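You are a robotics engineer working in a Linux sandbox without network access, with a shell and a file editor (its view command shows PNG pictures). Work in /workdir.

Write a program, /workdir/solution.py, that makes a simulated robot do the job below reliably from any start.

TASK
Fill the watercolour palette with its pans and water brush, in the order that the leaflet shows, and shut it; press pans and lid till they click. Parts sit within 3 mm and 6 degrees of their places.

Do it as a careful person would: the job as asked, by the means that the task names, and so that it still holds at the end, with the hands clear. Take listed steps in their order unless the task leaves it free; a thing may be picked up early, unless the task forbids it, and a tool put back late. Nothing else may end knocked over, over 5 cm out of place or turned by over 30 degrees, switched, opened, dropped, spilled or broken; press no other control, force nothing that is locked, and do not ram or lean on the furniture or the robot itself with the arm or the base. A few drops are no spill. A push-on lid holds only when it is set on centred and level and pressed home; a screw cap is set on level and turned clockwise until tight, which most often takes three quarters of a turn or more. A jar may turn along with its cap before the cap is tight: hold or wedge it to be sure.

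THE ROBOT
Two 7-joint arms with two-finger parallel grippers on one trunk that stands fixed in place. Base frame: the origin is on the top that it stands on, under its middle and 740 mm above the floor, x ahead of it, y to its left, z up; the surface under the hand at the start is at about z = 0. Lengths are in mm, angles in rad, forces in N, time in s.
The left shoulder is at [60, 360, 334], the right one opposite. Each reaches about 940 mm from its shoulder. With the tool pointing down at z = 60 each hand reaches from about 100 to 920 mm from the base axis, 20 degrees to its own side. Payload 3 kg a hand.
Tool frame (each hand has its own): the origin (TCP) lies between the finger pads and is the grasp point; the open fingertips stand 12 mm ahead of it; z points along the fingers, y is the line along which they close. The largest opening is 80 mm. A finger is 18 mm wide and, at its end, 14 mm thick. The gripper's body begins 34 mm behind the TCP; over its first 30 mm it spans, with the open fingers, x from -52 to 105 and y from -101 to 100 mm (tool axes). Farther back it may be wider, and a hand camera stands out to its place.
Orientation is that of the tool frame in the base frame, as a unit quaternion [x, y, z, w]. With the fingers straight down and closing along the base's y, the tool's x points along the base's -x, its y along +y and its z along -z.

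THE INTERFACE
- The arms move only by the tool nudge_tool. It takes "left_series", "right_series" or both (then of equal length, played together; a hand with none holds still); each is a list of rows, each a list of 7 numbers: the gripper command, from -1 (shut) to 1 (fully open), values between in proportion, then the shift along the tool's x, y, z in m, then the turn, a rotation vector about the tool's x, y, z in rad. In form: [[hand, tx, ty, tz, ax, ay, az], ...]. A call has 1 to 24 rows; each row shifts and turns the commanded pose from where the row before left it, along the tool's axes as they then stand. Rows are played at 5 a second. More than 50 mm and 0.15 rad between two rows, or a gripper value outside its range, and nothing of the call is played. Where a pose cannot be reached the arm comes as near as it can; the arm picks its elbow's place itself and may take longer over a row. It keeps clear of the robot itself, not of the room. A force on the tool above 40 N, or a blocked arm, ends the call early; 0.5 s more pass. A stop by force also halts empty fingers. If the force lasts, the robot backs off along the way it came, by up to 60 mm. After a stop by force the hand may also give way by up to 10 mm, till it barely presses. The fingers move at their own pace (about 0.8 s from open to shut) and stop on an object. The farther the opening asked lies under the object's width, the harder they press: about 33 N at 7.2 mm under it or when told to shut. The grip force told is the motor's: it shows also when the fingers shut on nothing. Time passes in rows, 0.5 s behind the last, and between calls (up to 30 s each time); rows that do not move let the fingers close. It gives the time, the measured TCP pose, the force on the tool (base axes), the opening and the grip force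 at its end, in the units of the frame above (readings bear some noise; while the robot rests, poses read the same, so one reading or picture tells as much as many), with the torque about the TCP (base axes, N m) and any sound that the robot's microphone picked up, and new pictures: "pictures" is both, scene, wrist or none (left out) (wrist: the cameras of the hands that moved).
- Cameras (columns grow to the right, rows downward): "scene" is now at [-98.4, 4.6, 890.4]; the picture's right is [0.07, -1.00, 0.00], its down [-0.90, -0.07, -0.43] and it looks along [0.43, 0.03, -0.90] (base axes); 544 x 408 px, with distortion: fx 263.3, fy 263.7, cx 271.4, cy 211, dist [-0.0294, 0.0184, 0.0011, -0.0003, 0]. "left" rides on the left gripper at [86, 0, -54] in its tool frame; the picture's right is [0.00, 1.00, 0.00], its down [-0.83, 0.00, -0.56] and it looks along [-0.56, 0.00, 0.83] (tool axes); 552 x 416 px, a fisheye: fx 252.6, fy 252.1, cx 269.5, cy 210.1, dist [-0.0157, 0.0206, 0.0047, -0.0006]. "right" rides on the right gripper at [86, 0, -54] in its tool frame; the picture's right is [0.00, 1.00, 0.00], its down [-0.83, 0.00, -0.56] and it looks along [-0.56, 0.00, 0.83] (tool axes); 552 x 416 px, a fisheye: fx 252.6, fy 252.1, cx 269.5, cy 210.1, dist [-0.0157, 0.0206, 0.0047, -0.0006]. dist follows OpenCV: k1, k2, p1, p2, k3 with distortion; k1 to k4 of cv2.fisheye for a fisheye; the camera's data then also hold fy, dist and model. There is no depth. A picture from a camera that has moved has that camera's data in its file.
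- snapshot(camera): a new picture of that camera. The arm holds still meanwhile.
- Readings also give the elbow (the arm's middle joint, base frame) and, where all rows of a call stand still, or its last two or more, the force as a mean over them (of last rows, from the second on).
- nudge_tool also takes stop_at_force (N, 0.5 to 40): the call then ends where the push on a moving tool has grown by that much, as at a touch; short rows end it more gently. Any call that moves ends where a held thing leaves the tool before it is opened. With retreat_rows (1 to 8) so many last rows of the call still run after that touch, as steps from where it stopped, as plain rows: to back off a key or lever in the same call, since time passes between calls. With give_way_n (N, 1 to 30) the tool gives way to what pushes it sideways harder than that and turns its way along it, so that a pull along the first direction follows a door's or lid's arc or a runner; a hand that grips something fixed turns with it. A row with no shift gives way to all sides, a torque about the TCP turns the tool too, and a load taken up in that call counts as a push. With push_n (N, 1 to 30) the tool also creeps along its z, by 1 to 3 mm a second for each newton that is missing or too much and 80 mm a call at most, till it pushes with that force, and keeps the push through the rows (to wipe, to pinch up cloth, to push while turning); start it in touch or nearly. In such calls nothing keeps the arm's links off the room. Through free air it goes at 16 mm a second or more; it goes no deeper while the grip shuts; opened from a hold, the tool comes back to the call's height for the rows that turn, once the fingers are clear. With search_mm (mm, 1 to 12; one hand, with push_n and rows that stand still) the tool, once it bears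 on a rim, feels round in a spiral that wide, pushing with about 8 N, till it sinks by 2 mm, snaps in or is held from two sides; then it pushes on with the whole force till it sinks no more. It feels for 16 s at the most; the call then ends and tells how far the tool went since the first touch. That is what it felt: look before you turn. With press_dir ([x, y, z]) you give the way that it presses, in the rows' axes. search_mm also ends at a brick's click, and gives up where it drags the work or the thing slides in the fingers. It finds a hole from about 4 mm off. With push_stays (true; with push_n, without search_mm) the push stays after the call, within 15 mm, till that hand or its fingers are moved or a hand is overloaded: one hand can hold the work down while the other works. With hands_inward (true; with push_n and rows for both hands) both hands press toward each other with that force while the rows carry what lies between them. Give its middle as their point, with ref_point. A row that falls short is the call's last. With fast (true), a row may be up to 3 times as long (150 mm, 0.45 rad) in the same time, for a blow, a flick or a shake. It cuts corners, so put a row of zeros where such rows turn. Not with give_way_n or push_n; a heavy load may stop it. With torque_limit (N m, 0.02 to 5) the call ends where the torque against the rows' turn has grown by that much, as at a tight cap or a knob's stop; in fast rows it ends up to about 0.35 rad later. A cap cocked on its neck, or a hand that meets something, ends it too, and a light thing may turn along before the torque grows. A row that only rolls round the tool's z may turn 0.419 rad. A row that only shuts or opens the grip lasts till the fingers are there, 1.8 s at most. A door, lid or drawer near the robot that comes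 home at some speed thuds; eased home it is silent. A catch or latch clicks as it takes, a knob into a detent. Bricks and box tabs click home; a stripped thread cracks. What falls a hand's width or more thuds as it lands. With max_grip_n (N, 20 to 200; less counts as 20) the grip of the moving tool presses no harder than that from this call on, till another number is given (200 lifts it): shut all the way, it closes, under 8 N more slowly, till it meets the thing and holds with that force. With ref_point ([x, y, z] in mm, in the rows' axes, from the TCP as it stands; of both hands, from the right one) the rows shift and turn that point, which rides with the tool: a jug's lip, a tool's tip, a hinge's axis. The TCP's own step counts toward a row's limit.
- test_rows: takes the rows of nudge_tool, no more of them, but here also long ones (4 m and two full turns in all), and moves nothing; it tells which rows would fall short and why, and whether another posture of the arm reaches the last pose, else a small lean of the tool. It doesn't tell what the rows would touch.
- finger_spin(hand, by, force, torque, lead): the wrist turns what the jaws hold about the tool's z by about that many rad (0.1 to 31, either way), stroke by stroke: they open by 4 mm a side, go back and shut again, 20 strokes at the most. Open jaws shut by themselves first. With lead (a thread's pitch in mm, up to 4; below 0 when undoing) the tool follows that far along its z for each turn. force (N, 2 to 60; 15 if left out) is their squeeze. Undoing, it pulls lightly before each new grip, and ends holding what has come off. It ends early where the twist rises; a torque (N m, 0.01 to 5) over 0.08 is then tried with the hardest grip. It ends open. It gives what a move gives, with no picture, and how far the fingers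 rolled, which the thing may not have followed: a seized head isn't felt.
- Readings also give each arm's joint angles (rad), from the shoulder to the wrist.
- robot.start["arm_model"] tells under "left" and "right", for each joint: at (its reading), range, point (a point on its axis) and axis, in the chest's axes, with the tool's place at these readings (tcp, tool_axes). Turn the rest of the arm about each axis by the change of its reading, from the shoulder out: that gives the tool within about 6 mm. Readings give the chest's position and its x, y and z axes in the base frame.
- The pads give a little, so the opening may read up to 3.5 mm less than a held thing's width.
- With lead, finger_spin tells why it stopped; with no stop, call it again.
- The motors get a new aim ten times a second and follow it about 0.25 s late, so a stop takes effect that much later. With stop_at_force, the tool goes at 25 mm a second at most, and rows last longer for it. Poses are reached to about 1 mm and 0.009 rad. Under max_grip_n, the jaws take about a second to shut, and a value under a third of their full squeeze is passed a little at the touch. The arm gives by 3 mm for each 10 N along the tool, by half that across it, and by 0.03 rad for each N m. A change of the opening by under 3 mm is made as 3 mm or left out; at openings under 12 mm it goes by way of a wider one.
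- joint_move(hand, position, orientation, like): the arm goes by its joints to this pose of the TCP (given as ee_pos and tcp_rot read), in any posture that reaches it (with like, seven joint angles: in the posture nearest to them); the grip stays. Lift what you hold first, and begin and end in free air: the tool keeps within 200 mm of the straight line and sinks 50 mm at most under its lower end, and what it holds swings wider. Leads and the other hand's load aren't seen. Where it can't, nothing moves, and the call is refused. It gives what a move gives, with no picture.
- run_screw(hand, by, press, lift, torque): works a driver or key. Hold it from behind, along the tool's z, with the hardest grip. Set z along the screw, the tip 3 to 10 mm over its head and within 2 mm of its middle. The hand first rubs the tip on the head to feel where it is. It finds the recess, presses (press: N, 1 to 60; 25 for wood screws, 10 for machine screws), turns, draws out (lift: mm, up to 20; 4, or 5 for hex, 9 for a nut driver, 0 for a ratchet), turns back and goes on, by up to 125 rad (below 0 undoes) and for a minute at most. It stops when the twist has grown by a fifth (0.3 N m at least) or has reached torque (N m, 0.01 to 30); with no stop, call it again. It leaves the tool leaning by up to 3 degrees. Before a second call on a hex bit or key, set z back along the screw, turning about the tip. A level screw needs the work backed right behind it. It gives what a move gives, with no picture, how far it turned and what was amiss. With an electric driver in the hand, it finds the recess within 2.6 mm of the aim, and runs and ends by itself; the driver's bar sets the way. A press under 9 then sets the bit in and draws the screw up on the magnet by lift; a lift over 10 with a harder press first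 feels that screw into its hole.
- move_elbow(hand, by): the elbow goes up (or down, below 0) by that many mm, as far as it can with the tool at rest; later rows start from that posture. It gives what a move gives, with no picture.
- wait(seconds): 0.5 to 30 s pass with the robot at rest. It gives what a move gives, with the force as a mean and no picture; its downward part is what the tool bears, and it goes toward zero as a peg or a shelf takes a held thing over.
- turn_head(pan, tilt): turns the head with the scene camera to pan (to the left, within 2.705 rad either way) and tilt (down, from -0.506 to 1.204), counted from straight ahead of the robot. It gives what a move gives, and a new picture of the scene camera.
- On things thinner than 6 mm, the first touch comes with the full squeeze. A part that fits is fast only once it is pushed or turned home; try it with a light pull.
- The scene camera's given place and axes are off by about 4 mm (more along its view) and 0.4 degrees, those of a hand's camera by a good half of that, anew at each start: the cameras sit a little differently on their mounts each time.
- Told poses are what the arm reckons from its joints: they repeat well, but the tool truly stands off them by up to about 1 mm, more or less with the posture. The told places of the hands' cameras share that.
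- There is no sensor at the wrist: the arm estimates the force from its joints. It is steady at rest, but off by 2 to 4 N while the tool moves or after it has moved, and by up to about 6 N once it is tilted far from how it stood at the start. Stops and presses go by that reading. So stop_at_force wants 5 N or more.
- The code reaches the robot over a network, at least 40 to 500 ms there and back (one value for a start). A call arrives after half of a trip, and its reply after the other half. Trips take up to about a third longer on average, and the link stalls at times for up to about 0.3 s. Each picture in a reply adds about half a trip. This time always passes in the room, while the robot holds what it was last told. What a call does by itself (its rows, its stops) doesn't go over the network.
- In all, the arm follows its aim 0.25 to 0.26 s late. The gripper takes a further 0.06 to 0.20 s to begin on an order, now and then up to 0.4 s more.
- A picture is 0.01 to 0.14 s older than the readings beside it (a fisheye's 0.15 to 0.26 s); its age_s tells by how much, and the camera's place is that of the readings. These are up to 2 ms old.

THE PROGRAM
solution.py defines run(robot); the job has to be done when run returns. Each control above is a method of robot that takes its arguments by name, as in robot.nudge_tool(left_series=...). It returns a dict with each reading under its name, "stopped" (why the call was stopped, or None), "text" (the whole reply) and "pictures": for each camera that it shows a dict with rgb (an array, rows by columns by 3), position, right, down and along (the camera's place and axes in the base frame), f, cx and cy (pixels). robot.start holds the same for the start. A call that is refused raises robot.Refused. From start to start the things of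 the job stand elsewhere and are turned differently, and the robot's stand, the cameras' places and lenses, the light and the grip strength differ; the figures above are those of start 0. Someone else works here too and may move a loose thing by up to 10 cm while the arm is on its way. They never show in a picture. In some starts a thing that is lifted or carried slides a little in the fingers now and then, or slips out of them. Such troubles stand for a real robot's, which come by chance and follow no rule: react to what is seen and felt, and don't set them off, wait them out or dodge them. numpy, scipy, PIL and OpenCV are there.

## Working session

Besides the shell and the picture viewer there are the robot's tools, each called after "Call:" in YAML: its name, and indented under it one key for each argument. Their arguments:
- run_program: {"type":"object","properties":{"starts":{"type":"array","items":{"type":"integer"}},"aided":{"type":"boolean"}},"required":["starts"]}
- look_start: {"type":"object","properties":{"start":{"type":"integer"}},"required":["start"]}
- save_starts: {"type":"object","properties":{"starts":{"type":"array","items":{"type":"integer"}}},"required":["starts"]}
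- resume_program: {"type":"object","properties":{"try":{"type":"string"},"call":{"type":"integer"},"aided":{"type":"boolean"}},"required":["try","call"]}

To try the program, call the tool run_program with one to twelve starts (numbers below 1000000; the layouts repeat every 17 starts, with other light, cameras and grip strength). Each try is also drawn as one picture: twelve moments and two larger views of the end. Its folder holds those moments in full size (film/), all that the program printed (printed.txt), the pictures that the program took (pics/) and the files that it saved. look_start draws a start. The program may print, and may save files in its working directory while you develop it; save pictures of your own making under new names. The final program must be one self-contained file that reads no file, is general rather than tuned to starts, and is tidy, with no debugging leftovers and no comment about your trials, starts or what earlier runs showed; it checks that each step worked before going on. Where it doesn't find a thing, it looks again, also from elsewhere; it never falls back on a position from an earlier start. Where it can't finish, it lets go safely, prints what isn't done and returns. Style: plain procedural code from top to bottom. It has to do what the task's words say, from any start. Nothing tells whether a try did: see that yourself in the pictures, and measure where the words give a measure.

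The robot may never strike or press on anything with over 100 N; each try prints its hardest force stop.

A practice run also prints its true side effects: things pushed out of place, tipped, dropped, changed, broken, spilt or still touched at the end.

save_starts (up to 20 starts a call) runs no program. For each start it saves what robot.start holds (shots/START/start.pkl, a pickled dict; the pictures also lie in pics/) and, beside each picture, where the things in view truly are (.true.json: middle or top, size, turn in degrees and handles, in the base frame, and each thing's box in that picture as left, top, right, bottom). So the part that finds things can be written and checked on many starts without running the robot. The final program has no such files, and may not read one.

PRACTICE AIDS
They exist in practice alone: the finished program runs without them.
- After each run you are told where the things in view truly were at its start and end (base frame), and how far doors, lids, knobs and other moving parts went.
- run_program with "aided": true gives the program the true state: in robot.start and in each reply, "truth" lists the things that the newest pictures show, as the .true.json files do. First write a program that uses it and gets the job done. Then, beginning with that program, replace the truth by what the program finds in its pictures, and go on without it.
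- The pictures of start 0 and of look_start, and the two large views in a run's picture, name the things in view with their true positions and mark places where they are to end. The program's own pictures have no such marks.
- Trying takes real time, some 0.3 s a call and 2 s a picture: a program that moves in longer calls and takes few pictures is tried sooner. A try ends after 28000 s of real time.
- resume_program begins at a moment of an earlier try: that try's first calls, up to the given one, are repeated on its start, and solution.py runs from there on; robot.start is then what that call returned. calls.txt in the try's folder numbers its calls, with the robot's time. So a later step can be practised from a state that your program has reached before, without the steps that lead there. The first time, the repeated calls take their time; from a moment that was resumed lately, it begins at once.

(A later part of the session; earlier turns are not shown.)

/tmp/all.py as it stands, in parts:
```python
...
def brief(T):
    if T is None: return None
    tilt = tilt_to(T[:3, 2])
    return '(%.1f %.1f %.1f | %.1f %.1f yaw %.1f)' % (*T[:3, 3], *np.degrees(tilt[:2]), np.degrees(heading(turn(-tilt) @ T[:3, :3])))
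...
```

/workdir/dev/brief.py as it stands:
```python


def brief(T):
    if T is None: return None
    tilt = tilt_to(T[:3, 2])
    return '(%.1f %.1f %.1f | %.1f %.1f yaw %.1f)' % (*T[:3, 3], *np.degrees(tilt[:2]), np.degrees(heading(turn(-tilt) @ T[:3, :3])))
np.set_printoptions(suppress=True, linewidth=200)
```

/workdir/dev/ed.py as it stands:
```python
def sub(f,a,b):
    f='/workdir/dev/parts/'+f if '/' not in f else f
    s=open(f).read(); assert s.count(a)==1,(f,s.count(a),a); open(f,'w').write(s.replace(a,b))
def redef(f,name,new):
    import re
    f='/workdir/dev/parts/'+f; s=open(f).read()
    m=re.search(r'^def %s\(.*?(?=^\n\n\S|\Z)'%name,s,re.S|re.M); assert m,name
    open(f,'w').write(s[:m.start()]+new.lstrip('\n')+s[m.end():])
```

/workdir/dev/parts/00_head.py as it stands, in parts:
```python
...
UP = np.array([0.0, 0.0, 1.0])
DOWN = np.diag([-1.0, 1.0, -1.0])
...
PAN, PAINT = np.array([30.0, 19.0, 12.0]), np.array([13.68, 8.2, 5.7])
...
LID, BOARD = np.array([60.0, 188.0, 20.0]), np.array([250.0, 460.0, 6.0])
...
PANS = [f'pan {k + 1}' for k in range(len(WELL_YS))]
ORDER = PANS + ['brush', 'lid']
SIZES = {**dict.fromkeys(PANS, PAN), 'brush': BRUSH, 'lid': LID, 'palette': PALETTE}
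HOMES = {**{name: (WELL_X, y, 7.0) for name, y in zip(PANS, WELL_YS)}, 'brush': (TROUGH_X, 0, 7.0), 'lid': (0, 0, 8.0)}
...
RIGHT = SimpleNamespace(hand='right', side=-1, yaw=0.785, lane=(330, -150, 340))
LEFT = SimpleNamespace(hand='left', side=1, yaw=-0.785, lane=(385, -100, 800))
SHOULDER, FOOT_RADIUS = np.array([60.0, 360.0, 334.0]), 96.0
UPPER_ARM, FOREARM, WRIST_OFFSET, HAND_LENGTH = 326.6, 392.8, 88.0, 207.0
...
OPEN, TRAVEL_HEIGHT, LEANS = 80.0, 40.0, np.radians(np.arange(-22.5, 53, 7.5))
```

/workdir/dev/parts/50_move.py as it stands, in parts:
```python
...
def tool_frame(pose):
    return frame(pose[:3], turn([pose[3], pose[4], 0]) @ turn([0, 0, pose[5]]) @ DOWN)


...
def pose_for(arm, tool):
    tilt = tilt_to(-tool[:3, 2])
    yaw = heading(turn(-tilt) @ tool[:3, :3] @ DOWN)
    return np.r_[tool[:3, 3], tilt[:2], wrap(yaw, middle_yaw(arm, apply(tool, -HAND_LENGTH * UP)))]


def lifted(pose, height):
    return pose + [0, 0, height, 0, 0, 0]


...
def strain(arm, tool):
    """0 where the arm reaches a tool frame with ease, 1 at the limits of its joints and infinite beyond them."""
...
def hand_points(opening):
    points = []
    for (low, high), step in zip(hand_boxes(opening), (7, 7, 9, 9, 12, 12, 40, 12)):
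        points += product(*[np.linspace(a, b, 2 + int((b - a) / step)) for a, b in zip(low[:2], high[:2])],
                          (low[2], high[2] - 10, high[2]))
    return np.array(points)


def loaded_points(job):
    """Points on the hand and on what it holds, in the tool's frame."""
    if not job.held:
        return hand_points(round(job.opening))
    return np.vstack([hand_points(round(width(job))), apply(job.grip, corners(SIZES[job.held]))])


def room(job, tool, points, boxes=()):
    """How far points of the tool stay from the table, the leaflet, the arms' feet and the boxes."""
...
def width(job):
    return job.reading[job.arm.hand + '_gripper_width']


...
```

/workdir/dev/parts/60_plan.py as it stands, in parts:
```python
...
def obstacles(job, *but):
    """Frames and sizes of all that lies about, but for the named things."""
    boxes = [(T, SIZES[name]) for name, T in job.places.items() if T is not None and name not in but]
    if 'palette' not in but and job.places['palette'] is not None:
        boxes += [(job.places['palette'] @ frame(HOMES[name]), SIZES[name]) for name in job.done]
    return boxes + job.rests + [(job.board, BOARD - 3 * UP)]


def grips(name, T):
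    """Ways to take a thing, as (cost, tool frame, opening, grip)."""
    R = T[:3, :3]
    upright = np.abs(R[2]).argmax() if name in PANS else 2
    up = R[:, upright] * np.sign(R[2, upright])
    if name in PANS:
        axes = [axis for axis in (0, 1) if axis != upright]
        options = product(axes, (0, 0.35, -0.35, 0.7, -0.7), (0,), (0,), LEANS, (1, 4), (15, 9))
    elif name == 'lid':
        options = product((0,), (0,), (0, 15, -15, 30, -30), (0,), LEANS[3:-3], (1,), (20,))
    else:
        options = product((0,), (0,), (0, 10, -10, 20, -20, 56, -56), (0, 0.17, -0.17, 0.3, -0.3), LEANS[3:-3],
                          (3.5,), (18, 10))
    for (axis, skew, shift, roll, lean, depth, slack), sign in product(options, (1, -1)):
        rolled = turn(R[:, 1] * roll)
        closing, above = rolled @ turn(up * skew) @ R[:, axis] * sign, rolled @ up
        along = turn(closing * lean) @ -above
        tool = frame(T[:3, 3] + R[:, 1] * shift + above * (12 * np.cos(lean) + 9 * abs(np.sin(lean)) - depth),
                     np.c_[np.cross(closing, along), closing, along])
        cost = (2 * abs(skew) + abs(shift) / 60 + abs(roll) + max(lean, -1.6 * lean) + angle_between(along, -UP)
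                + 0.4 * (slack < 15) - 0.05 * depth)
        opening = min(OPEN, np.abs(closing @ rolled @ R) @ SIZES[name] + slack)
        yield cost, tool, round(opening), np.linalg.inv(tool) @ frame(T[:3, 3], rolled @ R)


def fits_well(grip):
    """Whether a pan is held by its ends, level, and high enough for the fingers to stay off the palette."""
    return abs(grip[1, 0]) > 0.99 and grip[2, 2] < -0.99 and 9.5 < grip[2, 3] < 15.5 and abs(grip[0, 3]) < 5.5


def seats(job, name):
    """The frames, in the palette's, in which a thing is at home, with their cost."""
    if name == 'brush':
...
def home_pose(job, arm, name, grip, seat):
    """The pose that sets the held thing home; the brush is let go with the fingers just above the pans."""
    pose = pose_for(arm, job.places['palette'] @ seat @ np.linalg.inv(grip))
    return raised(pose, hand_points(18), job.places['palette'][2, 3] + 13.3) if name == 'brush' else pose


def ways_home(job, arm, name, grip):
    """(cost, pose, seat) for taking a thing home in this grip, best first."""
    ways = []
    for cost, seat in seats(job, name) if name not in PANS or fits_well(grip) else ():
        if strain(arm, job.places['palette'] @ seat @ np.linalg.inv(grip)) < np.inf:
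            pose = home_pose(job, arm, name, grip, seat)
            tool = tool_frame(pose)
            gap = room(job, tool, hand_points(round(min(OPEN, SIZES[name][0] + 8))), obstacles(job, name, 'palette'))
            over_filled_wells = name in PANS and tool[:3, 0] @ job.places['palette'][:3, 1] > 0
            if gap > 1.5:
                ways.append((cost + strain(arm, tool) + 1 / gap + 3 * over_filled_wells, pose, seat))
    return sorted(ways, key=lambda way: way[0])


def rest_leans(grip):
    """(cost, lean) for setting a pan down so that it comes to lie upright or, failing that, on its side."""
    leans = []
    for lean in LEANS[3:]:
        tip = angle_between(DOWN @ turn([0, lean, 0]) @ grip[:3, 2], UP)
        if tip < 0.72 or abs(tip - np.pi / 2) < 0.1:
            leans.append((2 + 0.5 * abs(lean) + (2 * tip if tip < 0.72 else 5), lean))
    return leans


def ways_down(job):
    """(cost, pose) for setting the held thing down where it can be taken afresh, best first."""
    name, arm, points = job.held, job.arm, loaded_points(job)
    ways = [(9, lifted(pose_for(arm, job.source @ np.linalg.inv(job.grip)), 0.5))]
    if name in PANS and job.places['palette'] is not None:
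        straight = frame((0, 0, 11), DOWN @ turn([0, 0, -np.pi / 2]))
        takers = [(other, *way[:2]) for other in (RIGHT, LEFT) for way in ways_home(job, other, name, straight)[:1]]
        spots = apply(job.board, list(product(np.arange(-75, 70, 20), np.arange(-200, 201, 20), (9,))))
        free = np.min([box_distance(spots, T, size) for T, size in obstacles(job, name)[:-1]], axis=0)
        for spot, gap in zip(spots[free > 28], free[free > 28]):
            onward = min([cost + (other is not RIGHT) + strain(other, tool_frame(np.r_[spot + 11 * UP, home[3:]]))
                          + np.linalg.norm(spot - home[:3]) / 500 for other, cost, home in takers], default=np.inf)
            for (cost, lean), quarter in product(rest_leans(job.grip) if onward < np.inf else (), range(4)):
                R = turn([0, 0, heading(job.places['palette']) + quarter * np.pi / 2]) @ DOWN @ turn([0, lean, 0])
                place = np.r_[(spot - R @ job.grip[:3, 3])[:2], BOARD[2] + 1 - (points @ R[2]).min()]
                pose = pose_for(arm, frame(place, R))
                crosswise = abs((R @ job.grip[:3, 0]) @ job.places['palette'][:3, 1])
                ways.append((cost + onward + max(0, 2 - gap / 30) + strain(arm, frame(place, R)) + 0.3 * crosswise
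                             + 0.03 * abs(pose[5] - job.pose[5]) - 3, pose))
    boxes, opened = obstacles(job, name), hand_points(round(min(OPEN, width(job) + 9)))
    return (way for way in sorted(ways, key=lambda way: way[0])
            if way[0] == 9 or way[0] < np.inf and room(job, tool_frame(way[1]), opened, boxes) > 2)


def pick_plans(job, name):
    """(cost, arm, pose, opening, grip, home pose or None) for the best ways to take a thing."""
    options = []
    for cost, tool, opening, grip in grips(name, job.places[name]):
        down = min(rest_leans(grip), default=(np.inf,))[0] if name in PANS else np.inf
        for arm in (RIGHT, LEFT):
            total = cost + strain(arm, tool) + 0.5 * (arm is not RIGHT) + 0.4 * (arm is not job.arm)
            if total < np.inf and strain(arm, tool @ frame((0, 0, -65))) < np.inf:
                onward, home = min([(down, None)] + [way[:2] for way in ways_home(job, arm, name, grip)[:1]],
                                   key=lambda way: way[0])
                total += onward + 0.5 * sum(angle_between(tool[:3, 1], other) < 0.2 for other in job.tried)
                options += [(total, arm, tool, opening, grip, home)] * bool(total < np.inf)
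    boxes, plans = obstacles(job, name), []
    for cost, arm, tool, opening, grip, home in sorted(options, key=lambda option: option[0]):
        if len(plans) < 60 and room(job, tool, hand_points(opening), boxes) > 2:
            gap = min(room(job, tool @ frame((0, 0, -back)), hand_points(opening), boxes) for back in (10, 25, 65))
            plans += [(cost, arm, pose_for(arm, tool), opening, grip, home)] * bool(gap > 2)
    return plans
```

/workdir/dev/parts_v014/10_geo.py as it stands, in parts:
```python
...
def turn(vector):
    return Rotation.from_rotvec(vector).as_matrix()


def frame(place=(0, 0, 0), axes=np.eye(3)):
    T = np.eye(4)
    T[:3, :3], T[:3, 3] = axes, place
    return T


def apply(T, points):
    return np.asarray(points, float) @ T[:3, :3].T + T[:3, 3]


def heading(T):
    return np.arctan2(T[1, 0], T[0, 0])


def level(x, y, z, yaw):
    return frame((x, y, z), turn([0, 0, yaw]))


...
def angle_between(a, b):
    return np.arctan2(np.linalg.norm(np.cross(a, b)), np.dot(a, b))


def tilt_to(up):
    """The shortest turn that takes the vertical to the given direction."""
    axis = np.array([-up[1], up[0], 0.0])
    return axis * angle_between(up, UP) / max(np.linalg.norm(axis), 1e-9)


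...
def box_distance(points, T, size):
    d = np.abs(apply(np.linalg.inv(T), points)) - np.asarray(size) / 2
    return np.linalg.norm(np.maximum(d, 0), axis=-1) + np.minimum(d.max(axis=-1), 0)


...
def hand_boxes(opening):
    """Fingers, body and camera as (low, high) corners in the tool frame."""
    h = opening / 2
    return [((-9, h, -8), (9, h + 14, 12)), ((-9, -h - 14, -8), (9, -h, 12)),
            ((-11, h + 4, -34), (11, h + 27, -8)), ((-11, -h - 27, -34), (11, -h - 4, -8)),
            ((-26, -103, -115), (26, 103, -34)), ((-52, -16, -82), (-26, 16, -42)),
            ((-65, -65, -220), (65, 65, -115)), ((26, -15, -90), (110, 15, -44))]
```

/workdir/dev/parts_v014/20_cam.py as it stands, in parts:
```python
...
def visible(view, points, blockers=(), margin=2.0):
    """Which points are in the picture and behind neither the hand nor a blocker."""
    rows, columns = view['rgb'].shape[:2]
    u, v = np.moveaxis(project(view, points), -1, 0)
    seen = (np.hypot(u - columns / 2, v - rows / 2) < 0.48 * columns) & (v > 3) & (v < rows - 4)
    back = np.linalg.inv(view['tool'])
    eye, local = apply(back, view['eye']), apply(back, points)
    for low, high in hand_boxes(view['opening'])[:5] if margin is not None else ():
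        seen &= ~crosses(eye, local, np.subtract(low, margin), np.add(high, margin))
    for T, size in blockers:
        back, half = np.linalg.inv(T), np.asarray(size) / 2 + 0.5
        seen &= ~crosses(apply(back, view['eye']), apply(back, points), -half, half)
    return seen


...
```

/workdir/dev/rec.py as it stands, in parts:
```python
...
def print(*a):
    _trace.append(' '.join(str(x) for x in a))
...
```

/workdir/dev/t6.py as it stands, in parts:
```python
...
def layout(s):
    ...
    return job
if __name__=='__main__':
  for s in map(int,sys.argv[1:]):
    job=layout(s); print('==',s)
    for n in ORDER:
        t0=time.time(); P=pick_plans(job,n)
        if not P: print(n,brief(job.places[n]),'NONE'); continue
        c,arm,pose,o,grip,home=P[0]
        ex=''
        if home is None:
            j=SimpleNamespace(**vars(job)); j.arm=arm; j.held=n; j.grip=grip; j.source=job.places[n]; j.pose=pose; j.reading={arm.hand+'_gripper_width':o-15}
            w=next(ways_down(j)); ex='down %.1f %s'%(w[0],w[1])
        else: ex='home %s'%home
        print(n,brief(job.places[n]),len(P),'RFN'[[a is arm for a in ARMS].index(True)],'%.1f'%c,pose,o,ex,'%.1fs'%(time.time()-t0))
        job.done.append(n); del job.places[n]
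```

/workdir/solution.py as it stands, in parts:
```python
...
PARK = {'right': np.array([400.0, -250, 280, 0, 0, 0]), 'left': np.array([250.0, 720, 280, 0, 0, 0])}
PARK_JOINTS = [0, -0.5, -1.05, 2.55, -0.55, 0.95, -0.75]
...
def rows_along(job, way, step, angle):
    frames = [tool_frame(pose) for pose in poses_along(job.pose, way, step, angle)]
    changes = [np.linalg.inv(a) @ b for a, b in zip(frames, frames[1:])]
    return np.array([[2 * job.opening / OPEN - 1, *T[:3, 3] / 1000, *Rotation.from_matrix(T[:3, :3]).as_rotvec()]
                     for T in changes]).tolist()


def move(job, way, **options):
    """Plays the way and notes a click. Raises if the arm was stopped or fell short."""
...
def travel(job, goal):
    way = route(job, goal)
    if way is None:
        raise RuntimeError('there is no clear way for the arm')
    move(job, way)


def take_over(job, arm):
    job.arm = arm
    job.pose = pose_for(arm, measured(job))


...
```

```bash
cd /workdir/dev; python - <<'E'
from ed import *
P='60_plan.py'
redef(P,'grips','''
def grips(name, T):
    """Ways to take a thing, as (cost, tool frame, opening, grip). A lean above 0 lifts the camera."""
    R = T[:3, :3]
    upright = np.abs(R[2]).argmax() if name in PANS else 2
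    up = R[:, upright] * np.sign(R[2, upright])
    if name in PANS:
        axes = [axis for axis in (0, 1) if axis != upright]
        options = product(axes, (0, 0.35, -0.35, 0.7, -0.7), (0,), (0,), LEANS, (1, 4), (15, 9))
    elif name == 'lid':
        options = product((0,), (0,), (0, 15, -15, 30, -30), (0,), LEANS[:7], (1,), (20, 12))
    else:
        options = product((0,), (0,), (0, 10, -10, 20, -20, 56, -56), (0, 0.17, -0.17, 0.3, -0.3), LEANS[:7],
                          (3.5,), (18, 10))
    for (axis, skew, shift, roll, lean, depth, slack), sign in product(options, (1, -1)):
        rolled = turn(R[:, 1] * roll)
        closing, above = rolled @ turn(up * skew) @ R[:, axis] * sign, rolled @ up
        along = turn(closing * lean) @ -above
        place = (T[:3, 3] + R[:, 1] * shift + above * (12 * np.cos(lean) + 9 * abs(np.sin(lean)) - depth)
                 + 2 * np.sign(lean) * np.cross(closing, above))
        tool = frame(place, np.c_[np.cross(closing, along), closing, along])
        cost = (2 * abs(skew) + abs(shift) / 60 + abs(roll) + max(lean, -1.6 * lean) + angle_between(along, -UP)
                + 0.4 * (slack < 15) - 0.05 * depth)
        opening = min(OPEN, np.abs(closing @ rolled @ R) @ SIZES[name] + slack)
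        yield cost, tool, round(opening), np.linalg.inv(tool) @ frame(T[:3, 3], rolled @ R)
''')
redef(P,'fits_well','''
def fits_well(grip):
    """Whether a pan is held by its ends, near its middle, and so that the fingers stay off the palette."""
    tool = np.linalg.inv(grip)
    tips = tool[2, 3] + 12 * tool[2, 2] - 9 * abs(tool[2, 0])
    return abs(tool[0, 1]) > 0.99 and tool[2, 0] > -0.2 and tool[2, 2] < -0.65 and -2.5 < tips < 3.5 and abs(tool[1, 3]) < 7
''')
redef(P,'ways_home','''
def ways_home(job, arm, name, grip):
    """(cost, pose, seat) for taking a thing home in this grip, best first. A pan is seen best with the hand
    leaning and the camera over the empty wells."""
    ways = []
    for cost, seat in seats(job, name) if name not in PANS or fits_well(grip) else ():
        if strain(arm, job.places['palette'] @ seat @ np.linalg.inv(grip)) < np.inf:
            pose = home_pose(job, arm, name, grip, seat)
            tool = tool_frame(pose)
            gap = room(job, tool, hand_points(round(min(OPEN, SIZES[name][0] + 8))), obstacles(job, name, 'palette'))
            if name in PANS:
                cost += 4 * abs(tool[2, 0] - 0.5) + 2 * (tool[:3, 0] @ job.places['palette'][:3, 1] > 0)
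            if gap > 1.5:
                ways.append((cost + 2 * strain(arm, tool) + 1 / gap, pose, seat))
    return sorted(ways, key=lambda way: way[0])


def best_ways_home(job, name):
    """(cost, arm, pose) for taking a thing home in the best grips that there are."""
    ways = [(cost + way[0] + 0.5 * (arm is LEFT), arm, way[1])
            for cost, _, _, grip in sorted(grips(name, np.eye(4)), key=lambda option: option[0])
            if grip[1, 0] > 0.9 for arm in (RIGHT, LEFT) for way in ways_home(job, arm, name, grip)]
    return sorted(ways, key=lambda way: way[0])[:12]
''')
redef(P,'rest_leans','''
def rest_leans(grip):
    """(cost, lean) for setting a thing down so that it comes to lie upright or, failing that, on its side."""
    leans = []
    for lean in LEANS:
        tip = angle_between(DOWN @ turn([0, lean, 0]) @ grip[:3, 2], UP)
        if tip < 0.72 or abs(tip - np.pi / 2) < 0.37:
            leans.append((3.5 + 0.5 * abs(lean) + (2 * tip if tip < 0.72 else 5 + 6 * abs(tip - np.pi / 2)), lean))
    return leans


def free_spots(job, name):
    """(cost, place) for spots on the board where a thing can lie in line with the palette, clear of the rest,
    and be taken home from."""
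    outline = np.array(list(product((-0.5, 0, 0.5), np.linspace(-0.5, 0.5, 9), (0,)))) * SIZES[name]
    boxes, ways, home = obstacles(job, name), best_ways_home(job, name), apply(job.places['palette'], HOMES[name])
    for x, y in product(np.arange(-80, 70, 20), np.arange(-200, 201, 20)):
        spot = apply(job.board, (x, y, (BOARD[2] + SIZES[name][2]) / 2))
        points = apply(level(*spot, heading(job.places['palette'])), outline)
        gap = min(box_distance(points, T, size).min() for T, size in boxes[:-1])
        if gap > 15 and box_distance(points, job.board, [*BOARD[:2], 100]).max() < -8:
            tools = ((cost, arm, frame(spot - home + UP) @ tool_frame(pose)) for cost, arm, pose in ways)
            onward = next((cost + strain(arm, tool) for cost, arm, tool in tools if strain(arm, tool) < 0.7
                           and room(job, tool, hand_points(round(SIZES[name][0] + 15)), boxes) > 3), 20)
            yield onward + max(0, 2 - gap / 25) + np.linalg.norm(spot - home) / 500, spot
''')
redef(P,'ways_down','''
def ways_down(job):
    """Poses for setting the held thing down where it can be taken afresh, best first; last, where it came from."""
    name, arm, points, palette, ways = job.held, job.arm, loaded_points(job), job.places['palette'], []
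    spots = list(free_spots(job, name)) if name != 'brush' and palette is not None else []
    for (onward, spot), (cost, lean), quarter in product(spots, sorted(rest_leans(job.grip))[:4], range(4)):
        R = turn([0, 0, heading(palette) + quarter * np.pi / 2]) @ DOWN @ turn([0, lean, 0])
        tool = frame(np.r_[(spot - R @ job.grip[:3, 3])[:2], BOARD[2] + 1 - (points @ R[2]).min()], R)
        crosswise = abs((R @ job.grip[:3, 0]) @ palette[:3, 1])
        if (name in PANS or crosswise < 0.2) and strain(arm, tool) < np.inf:
            pose = pose_for(arm, tool)
            ways.append((cost + onward + strain(arm, tool) + 0.5 * crosswise + 0.03 * abs(pose[5] - job.pose[5]), pose))
    boxes, opened = obstacles(job, name), hand_points(round(min(OPEN, width(job) + 9)))
    poses = (pose for _, pose in sorted(ways, key=lambda way: way[0]) if room(job, tool_frame(pose), opened, boxes) > 2)
    return [*islice(poses, 25), lifted(pose_for(arm, job.source @ np.linalg.inv(job.grip)), 0.5)]
''')
s=open('parts/'+P).read()
s+='''

def hindrance(job, name):
    """The lid or a pan that leaves the fingers no room at this thing or at its home. None if there is none."""
    for other in [None] + [other for other in ('lid', *PANS) if other != name and job.places.get(other) is not None]:
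        without = SimpleNamespace(**dict(vars(job), places={**job.places, other: None}))
        if best_ways_home(without, name) and pick_plans(without, name):
            return other
    return None
'''
open('parts/'+P,'w').write(s)
t=open('t6.py').read()
t=t[:t.index("if __name__")]+'''if __name__=='__main__':
  for s in map(int,sys.argv[1:]):
    job=layout(s); line='== %d y%d:'%(s,job.board[1,3]); t0=time.time()
    for n in ORDER:
        if n not in job.places: continue
        line+=' | '+n[-1:]+' '
        for k in range(4):
            P=pick_plans(job,n)
            if not P: line+='NONE'+str(hindrance(job,n)); break
            c,arm,pose,o,grip,home=P[0]; job.arm=arm
            lean=lambda p: round(np.degrees(np.arcsin(tool_frame(p)[2,0])))
            line+='%s%d'%(arm.hand[0].upper(),lean(pose))
            if home is not None: line+=('+' if tool_frame(home)[1,0]>0 else '')+('' if strain(arm,tool_frame(home))<0.1 else '(s%.1f)'%strain(arm,tool_frame(home))); break
            j=SimpleNamespace(**vars(job)); j.held=n; j.grip=grip; j.source=job.places[n]; j.pose=pose; j.reading={arm.hand+'_gripper_width':o-15}
            W=ways_down(j); T=tool_frame(W[0])@grip; line+='>' if len(W)>1 else '!'
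            a=np.abs(T[2,:3]).argmax() if T[2,2]<0.7 else 2; R=turn(-tilt_to(T[:3,a]*np.sign(T[2,a])))@T[:3,:3]
            job.places[n]=frame((*T[:2,3],6+PAN[a]/2),R)
        job.done.append(n); del job.places[n]
    print(line,'%.0fs'%(time.time()-t0),flush=True)
'''
open('t6.py','w').write(t)
E
(python t6.py 0 1 2 3 4 5 6 7 > /tmp/o1 & python t6.py 8 9 10 11 12 13 14 15 16 > /tmp/o2; wait; cat /tmp/o1 /tmp/o2)
```

```text
== 0 y140: | 1 R-7>R15 | 2 R23 | 3 R30 | 4 R30 | 5 R30 | 6 R-7 | 7 R0>R30 | h R0 | d R0 9s
== 1 y240: | 1 R-6>R15 | 2 R8 | 3 R15>R30 | 4 R30 | 5 R30 | 6 L5+ | 7 L0>R30 | h R0 | d R0 9s
== 2 y190: | 1 R-15>R0>R30 | 2 R24 | 3 R30 | 4 R30 | 5 R30 | 6 R22 | 7 R-1>R30 | h R0 | d R0 9s
== 3 y190: | 1 R-7 | 2 L48>R30 | 3 R30 | 4 R30 | 5 R-14>R30 | 6 R30 | 7 R0>R30 | h R0 | d R0 9s
== 4 y190: | 1 R30 | 2 R30 | 3 R30 | 4 R30 | 5 R23 | 6 R30 | 7 R-2>R30 | h R0 | d R0 7s
== 5 y390: | 1 L19 | 2 L49 | 3 L45(s0.3) | 4 L0>R0(s0.3) | 5 R0>R0 | 6 L-7>R7 | 7 L0>R15 | h R-7 | d NONENone 7s
== 6 y190: | 1 R-15>R30>R30 | 2 R30 | 3 R-8 | 4 R3 | 5 R30 | 6 R-8>R30 | 7 L0>R30 | h R0 | d R0 9s
== 7 y290: | 1 NONENone | 2 R7 | 3 L8>R15 | 4 R22 | 5 L14>R30 | 6 R30 | 7 R23 | h R-7 | d R0 11s
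== 8 y140: | 1 R8 | 2 R-22>R15 | 3 R22 | 4 R30 | 5 R0>R30 | 6 R30 | 7 R15 | h R0 | d R0 9s
== 9 y240: | 1 R15 | 2 R22 | 3 R23 | 4 L8>R30 | 5 R30 | 6 R0>R30 | 7 L0>R30 | h R0 | d R0 9s
== 10 y390: | 1 L27>L38 | 2 L45 | 3 L45(s0.3) | 4 L0>R0(s0.3) | 5 R8>R0 | 6 L7>R7 | 7 L-1>R15 | h R-7 | d NONENone 10s
== 11 y390: | 1 L37 | 2 L45 | 3 L45(s0.3) | 4 L0>R0(s0.3) | 5 R0 | 6 R0>R8 | 7 L7>R15 | h R-7 | d NONENone 8s
== 12 y190: | 1 R30 | 2 R30 | 3 L35>R30 | 4 R30 | 5 R30 | 6 R30 | 7 R30 | h R0 | d R0 6s
== 13 y140: | 1 R8 | 2 R15 | 3 R22 | 4 R30 | 5 R22 | 6 R30 | 7 R30 | h R0 | d R0 6s
== 14 y390: | 1 L38 | 2 L45 | 3 L45(s0.3) | 4 L8>R0(s0.3) | 5 L0>R0 | 6 R8 | 7 R26>R15 | h R-7 | d NONENone 7s
== 15 y190: | 1 R30 | 2 R7 | 3 R20 | 4 R-8 | 5 R-8>R30 | 6 L0>R30 | 7 R-1>R30 | h R0 | d R0 8s
== 16 y290: | 1 L29>R0 | 2 R7 | 3 R0>R15 | 4 R30(s0.9) | 5 R17 | 6 L0>R30 | 7 L30+ | h R0 | d R0 7s
```

```bash
cd /workdir/dev; python - <<'E'
from t6 import *
job=layout(5)
for n in PANS+['brush']: job.done.append(n); del job.places[n]
print(len(best_ways_home(job,'lid')))
for cost,tool,o,grip in grips('lid',job.places['lid']):
    for arm in (RIGHT,LEFT):
        s=strain(arm,tool)
        if s<np.inf and o==80 and ways_home(job,arm,'lid',grip): print(arm.hand,pose_for(arm,tool),round(s,2),strain(arm,tool@frame((0,0,-65))),room(job,tool,hand_points(o),obstacles(job,'lid')).round(1),[round(w[0],2) for w in ways_home(job,arm,'lid',grip)])
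job=layout(7); print(brief(job.places['pan 1'])); k=0
for cost,tool,o,grip in sorted(grips('pan 1',job.places['pan 1']),key=lambda g:g[0]):
    for arm in (RIGHT,LEFT):
        s=strain(arm,tool); r=room(job,tool,hand_points(o),obstacles(job,'pan 1'))
        if s<np.inf and r>2 and k<8: k+=1; print(arm.hand,pose_for(arm,tool),round(s,2),strain(arm,tool@frame((0,0,-65))),r.round(1),[room(job,tool@frame((0,0,-b)),hand_points(o),obstacles(job,'pan 1')).round(1) for b in (10,25,65)],rest_leans(grip)[:1])
E
```

```text
8
(208.0 433.0 10.0 | -0.0 -26.0 yaw 94.0)
```

```bash
cd /workdir/dev; python - <<'E'
from ed import *
P='60_plan.py'
sub(P,"options = product(axes, (0, 0.35, -0.35, 0.7, -0.7), (0,), (0,), LEANS, (1, 4), (15, 9))","options = product(axes, (0, 0.35, -0.35, 0.7, -0.7), (0,), (0,), (-0.8, -0.6, *LEANS, 1.1, 1.3), (1, 4), (15, 9))")
sub(P,"tool[2, 0] > -0.2 and","tool[2, 0] > -0.08 and")
E
cat parts/*.py brief.py > ../solution.py; cat >> ../solution.py <<'E'

def run(robot):
    job = SimpleNamespace(robot=robot, reading=robot.start, arm=RIGHT, opening=OPEN, mounts={}, drift=np.zeros(3),
                          clicked=False, leaflet=None, board=None, hues=None, rests=[], held=None, done=[], places={})
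    take_over(job, RIGHT)
    move(job, [np.r_[350, job.pose[1:]]])
    job.reading = robot.joint_move(hand='left', position=PARK['left'][:3].tolist(), orientation=[0, 1, 0, 0], like=PARK_JOINTS)
    move(job, [np.array([330, 200, 120, 0, 0, 0]), np.array([300, 330, 70, 0, 0, 1.571])])
    job.opening = 68
    for y, lean in ((330, 0), (345, 0), (360, 0), (375, 0), (390, 0), (360, -0.26), (390, -0.26), (330, -0.39)):
        ok = []
        for x in range(266, 244, -2):
            rows = rows_along(job, [np.array([280, y, 30, -lean, 0, 1.571]), np.array([x, y, 30, -lean, 0, 1.571])], 300, 0.8)
            t = robot.test_rows(right_series=rows)['text']
            if 'fall short' in t: break
        print(y, lean, 'fails at', x, t[:160] if y in (360,) and lean == 0 else '')
    job.opening = OPEN
    move(job, [np.array([330, 200, 120, 0, 0, 0]), PARK['right']])
    take_over(job, LEFT)
    for y, lean in ((465, 0.654), (465, 0.785), (440, 0.785), (415, 0.785), (415, 0.85), (390, 0.87)):
        goal = np.array([268, y, 45, -lean, 0, 1.571])
        try:
            travel(job, goal); j = job.reading['left_joint angles']
            move(job, [lifted(goal, -3)]); move(job, [lifted(goal, -6)])
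            print(y, lean, round(strain(LEFT, tool_frame(goal)), 2), j, job.reading['left_joint angles'], job.reading['left_ee_pos'], job.reading['left_force'])
        except RuntimeError as e: print(y, lean, e)
E
```

```text
(no output)
```

Call:
run_program:
  starts: [5]
  aided: true

```text
start 5: the program ran to its end; ended at 38 s after 65 calls; force stops 0; side effects: none; picture: runs/015_start5/film.png
truly, at the start (base frame, mm): water brush middle [436.0, 390.0, 24.0], turned -180.0 degrees; watercolour pan middle [206.0, 193.0, 10.0], turned 67.0 degrees; watercolour pan middle [203.0, 552.0, 9.0], turned 22.0 degrees; watercolour pan middle [287.0, 213.0, 12.0], turned 153.0 degrees; watercolour pan middle [449.0, 511.0, 12.0], turned 148.0 degrees; watercolour pan middle [439.0, 212.0, 12.0], turned 83.0 degrees; watercolour pan middle [462.0, 572.0, 12.0], turned -15.0 degrees; watercolour pan middle [415.0, 562.0, 12.0], turned -131.0 degrees; palette lid middle [360.0, 390.0, 16.0], turned -90.0 degrees; small board middle [340.0, 390.0, 12.0], turned -90.0 degrees; watercolour palette middle [260.0, 390.0, 11.0], turned -90.0 degrees; pocket palette leaflet middle [600.0, 311.0, 133.0], turned -93.0 degrees; yellow t-shirt middle [310.0, -48.0, 18.0], its own corners (two of the hem, then the upper outer ends) [[355.0, 16.0, 1.0], [324.0, 77.0, 2.0], [250.0, 6.0, 44.0], [391.0, 22.0, 16.0]], the middle of its top edge [319.0, -133.0, 34.0], 29% lying open
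truly, at the end (base frame, mm): water brush middle [436.0, 390.0, 24.0], turned -180.0 degrees; watercolour pan middle [206.0, 193.0, 10.0], turned 67.0 degrees; watercolour pan middle [203.0, 552.0, 9.0], turned 22.0 degrees; watercolour pan middle [287.0, 213.0, 12.0], turned 153.0 degrees; watercolour pan middle [449.0, 511.0, 12.0], turned 148.0 degrees; watercolour pan middle [439.0, 212.0, 12.0], turned 83.0 degrees; watercolour pan middle [462.0, 572.0, 12.0], turned -15.0 degrees; watercolour pan middle [415.0, 562.0, 12.0], turned -131.0 degrees; palette lid middle [360.0, 390.0, 16.0], turned -90.0 degrees; watercolour palette middle [260.0, 390.0, 11.0], turned -90.0 degrees; small board middle [340.0, 390.0, 12.0], turned -90.0 degrees; folded teal t-shirt middle [350.0, -383.0, 31.0], turned -89.0 degrees; folded teal t-shirt middle [358.0, -378.0, 10.0], turned -91.0 degrees; pocket palette leaflet middle [600.0, 311.0, 133.0], turned -93.0 degrees; yellow t-shirt middle [310.0, -48.0, 18.0], its own corners (two of the hem, then the upper outer ends) [[355.0, 16.0, 1.0], [324.0, 77.0, 2.0], [250.0, 6.0, 44.0], [391.0, 22.0, 16.0]], the middle of its top edge [319.0, -133.0, 34.0], 29% lying open
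330 0 fails at 258 
345 0 fails at 262 
360 0 fails at 262 right hand would fall short: row 2 (row 2: the arm would meet the robot's body; short by 3.0 mm and 0.0 rad; no clear posture reaches the last pose from here; i
375 0 fails at 260 
390 0 fails at 254 
360 -0.26 fails at 260 
390 -0.26 fails at 262 
330 -0.39 fails at 254 
465 0.654 0.17 [0.26, 0.25, -0.878, 2.854, 0.983, 0.881, -0.005] [0.272, 0.297, -0.876, 2.841, 1.031, 0.902, -0.044] [267.5, 464.5, 39.5] [0.6, 1.8, 3.7]
465 0.785 0.0 [0.194, 0.36, -0.867, 2.777, 0.977, 1.077, -0.056] [0.178, 0.389, -0.843, 2.768, 1.005, 1.08, -0.079] [267.8, 464.3, 39.4] [1.8, 2.7, 4.5]
440 0.785 0.06 [0.236, 0.311, -0.843, 2.831, 1.021, 1.03, -0.038] [0.222, 0.342, -0.82, 2.82, 1.049, 1.038, -0.063] [267.4, 439.1, 39.7] [0.5, 2.7, 4.8]
415 0.785 0.66 [0.307, 0.281, -0.836, 2.875, 1.086, 1.0, -0.03] [0.295, 0.314, -0.815, 2.864, 1.115, 1.011, -0.054] [267.7, 414.4, 39.6] [0.4, 3.2, 5.1]
415 0.85 0.2 [0.251, 0.337, -0.817, 2.838, 1.08, 1.1, -0.07] [0.239, 0.37, -0.794, 2.827, 1.108, 1.107, -0.093] [267.6, 414.2, 39.1] [0.8, 3.0, 5.4]
390 0.87 0.76 [0.284, 0.304, -0.78, 2.875, 1.134, 1.077, -0.054] [0.272, 0.34, -0.756, 2.864, 1.166, 1.086, -0.08] [267.6, 389.2, 39.3] [0.4, 1.8, 4.8]
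```

```bash
cd /workdir/dev; python - <<'E'
from ed import *
sub('10_geo.py',"((-26, -103, -115), (26, 103, -34)), ((-52, -16, -82), (-26, 16, -42)),\n            ((-65, -65, -220), (65, 65, -115)), ((26, -15, -90), (110, 15, -44))]",
 "((-26, -92, -115), (26, 92, -34)), ((-10, -103, -115), (0, 103, -34)), ((-52, -16, -82), (-26, 16, -42)),\n            ((-65, -65, -220), (65, 65, -115)), ((26, -15, -90), (110, 15, -44))]")
sub('20_cam.py',"hand_boxes(view['opening'])[:5]","hand_boxes(view['opening'])[:6]")
sub('50_move.py',"(7, 7, 9, 9, 12, 12, 40, 12)","(7, 7, 9, 9, 12, 40, 12, 40, 12)")
sub('00_head.py',"334.0]), 96.0","334.0]), 99.0")
P='60_plan.py'
redef(P,'pick_plans','''
def pick_plans(job, name):
    """(cost, arm, pose, opening, grip, home pose or None) for the best ways to take a thing. Only what lies
    level is taken straight home."""
    options = []
    for cost, tool, opening, grip in grips(name, job.places[name]):
        down = min(rest_leans(grip), default=(np.inf,))[0] if name != 'brush' else np.inf
        for arm in (RIGHT, LEFT):
            total = cost + strain(arm, tool) + 0.5 * (arm is LEFT) + 0.4 * (arm is not job.arm)
            if total < np.inf and strain(arm, tool @ frame((0, 0, -65))) < np.inf:
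                ways = ways_home(job, arm, name, grip) if lies_level(job, name) else []
                onward, home = min([(down, None)] + [way[:2] for way in ways], key=lambda way: way[0])
                total += onward + 0.5 * sum(angle_between(tool[:3, 1], other) < 0.2 for other in job.tried)
                options += [(total, arm, tool, opening, grip, home)] * bool(total < np.inf)
    boxes, plans = obstacles(job, name), []
    for cost, arm, tool, opening, grip, home in sorted(options, key=lambda option: option[0]):
        if len(plans) < 60 and room(job, tool, hand_points(opening), boxes) > 2:
            gap = min(room(job, tool @ frame((0, 0, -back)), hand_points(opening), boxes) for back in (10, 25, 65))
            plans += [(cost, arm, pose_for(arm, tool), opening, grip, home)] * bool(gap > 2)
    return plans
''')
sub(P,"def fits_well(grip):","""def lies_level(job, name):
    return name == 'brush' or job.places[name][2, 2] > 0.997


def fits_well(grip):""")
E
(python t6.py 0 1 2 3 4 5 6 7 > /tmp/o1 & python t6.py 8 9 10 11 12 13 14 15 16 > /tmp/o2; wait; cat /tmp/o1 /tmp/o2)
```

```text
== 0 y140: | 1 R-7>R15 | 2 R23 | 3 R30 | 4 R30 | 5 R30 | 6 R0 | 7 R0>R30 | h R0 | d R0 8s
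== 1 y240: | 1 R-6>R15 | 2 R8 | 3 R15>R30 | 4 R30 | 5 R30 | 6 L-9>R30 | 7 L0>R30 | h R0 | d R0 9s
== 2 y190: | 1 R-15>R0>R30 | 2 R13>R30 | 3 R30 | 4 R30 | 5 R30 | 6 R22 | 7 R-1>R30 | h R0 | d R0 9s
== 3 y190: | 1 R-7>R7 | 2 L48>R30 | 3 R30 | 4 R30 | 5 R-14>R30 | 6 R30 | 7 R0>R30 | h R0 | d R0 10s
== 4 y190: | 1 R30 | 2 R30 | 3 R30 | 4 R30 | 5 R-12>R30 | 6 R30 | 7 R-2>R30 | h R0 | d R0 8s
== 5 y390: | 1 L19>L38 | 2 R5>R0>R0>R0> | 3 R0>R0>R0>R0> | 4 L0>R0(s0.3) | 5 R0>R0 | 6 L-7>R7 | 7 L0>R15 | h R-15 | d R-15 15s
== 6 y190: | 1 R-15>R30>R30 | 2 R30 | 3 R-8>R30 | 4 R-12>R30 | 5 R30 | 6 R30 | 7 L0>R30 | h R0 | d R0 10s
== 7 y290: | 1 R-21>R0 | 2 R7 | 3 L8>R15 | 4 R22 | 5 L14>R30 | 6 R30 | 7 R1>R30 | h R-7 | d R0 9s
== 8 y140: | 1 R8 | 2 R-15>R15 | 3 R22 | 4 R30 | 5 R0>R30 | 6 R30 | 7 R15 | h R0 | d R0 8s
== 9 y240: | 1 R15 | 2 R22 | 3 R23 | 4 L8>R30 | 5 R30 | 6 R0>R30 | 7 L0>R30 | h R0 | d R0 8s
== 10 y390: | 1 L27>L38 | 2 L45 | 3 L45(s0.3) | 4 L0>R0(s0.3) | 5 R8>R0 | 6 L7>R7 | 7 L-1>R15 | h R-15 | d R-15 10s
== 11 y390: | 1 L37 | 2 L45 | 3 L45(s0.3) | 4 L0>R0(s0.3) | 5 R0 | 6 R0>R8 | 7 L7>R15 | h R-15 | d R-15 8s
== 12 y190: | 1 R30 | 2 R30 | 3 L35>R30 | 4 R30 | 5 R30 | 6 R30 | 7 R30 | h R0 | d R0 7s
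== 13 y140: | 1 R8 | 2 R15 | 3 R22 | 4 R30 | 5 R22 | 6 R30 | 7 R30 | h R0 | d R0 7s
== 14 y390: | 1 L38 | 2 L45 | 3 L45(s0.3) | 4 L8>R0(s0.3) | 5 L0>R0 | 6 R8 | 7 R26>R15 | h R-15 | d R-15 8s
== 15 y190: | 1 R30 | 2 R7 | 3 R-1>R30 | 4 L30+ | 5 R-8>R30 | 6 L0>R30 | 7 R-1>R30 | h R0 | d R0 10s
== 16 y290: | 1 L29>R0 | 2 R7 | 3 R0>R15 | 4 R30(s0.9) | 5 R-5>R30 | 6 L0>R30 | 7 L30+ | h R0 | d R0 9s
```

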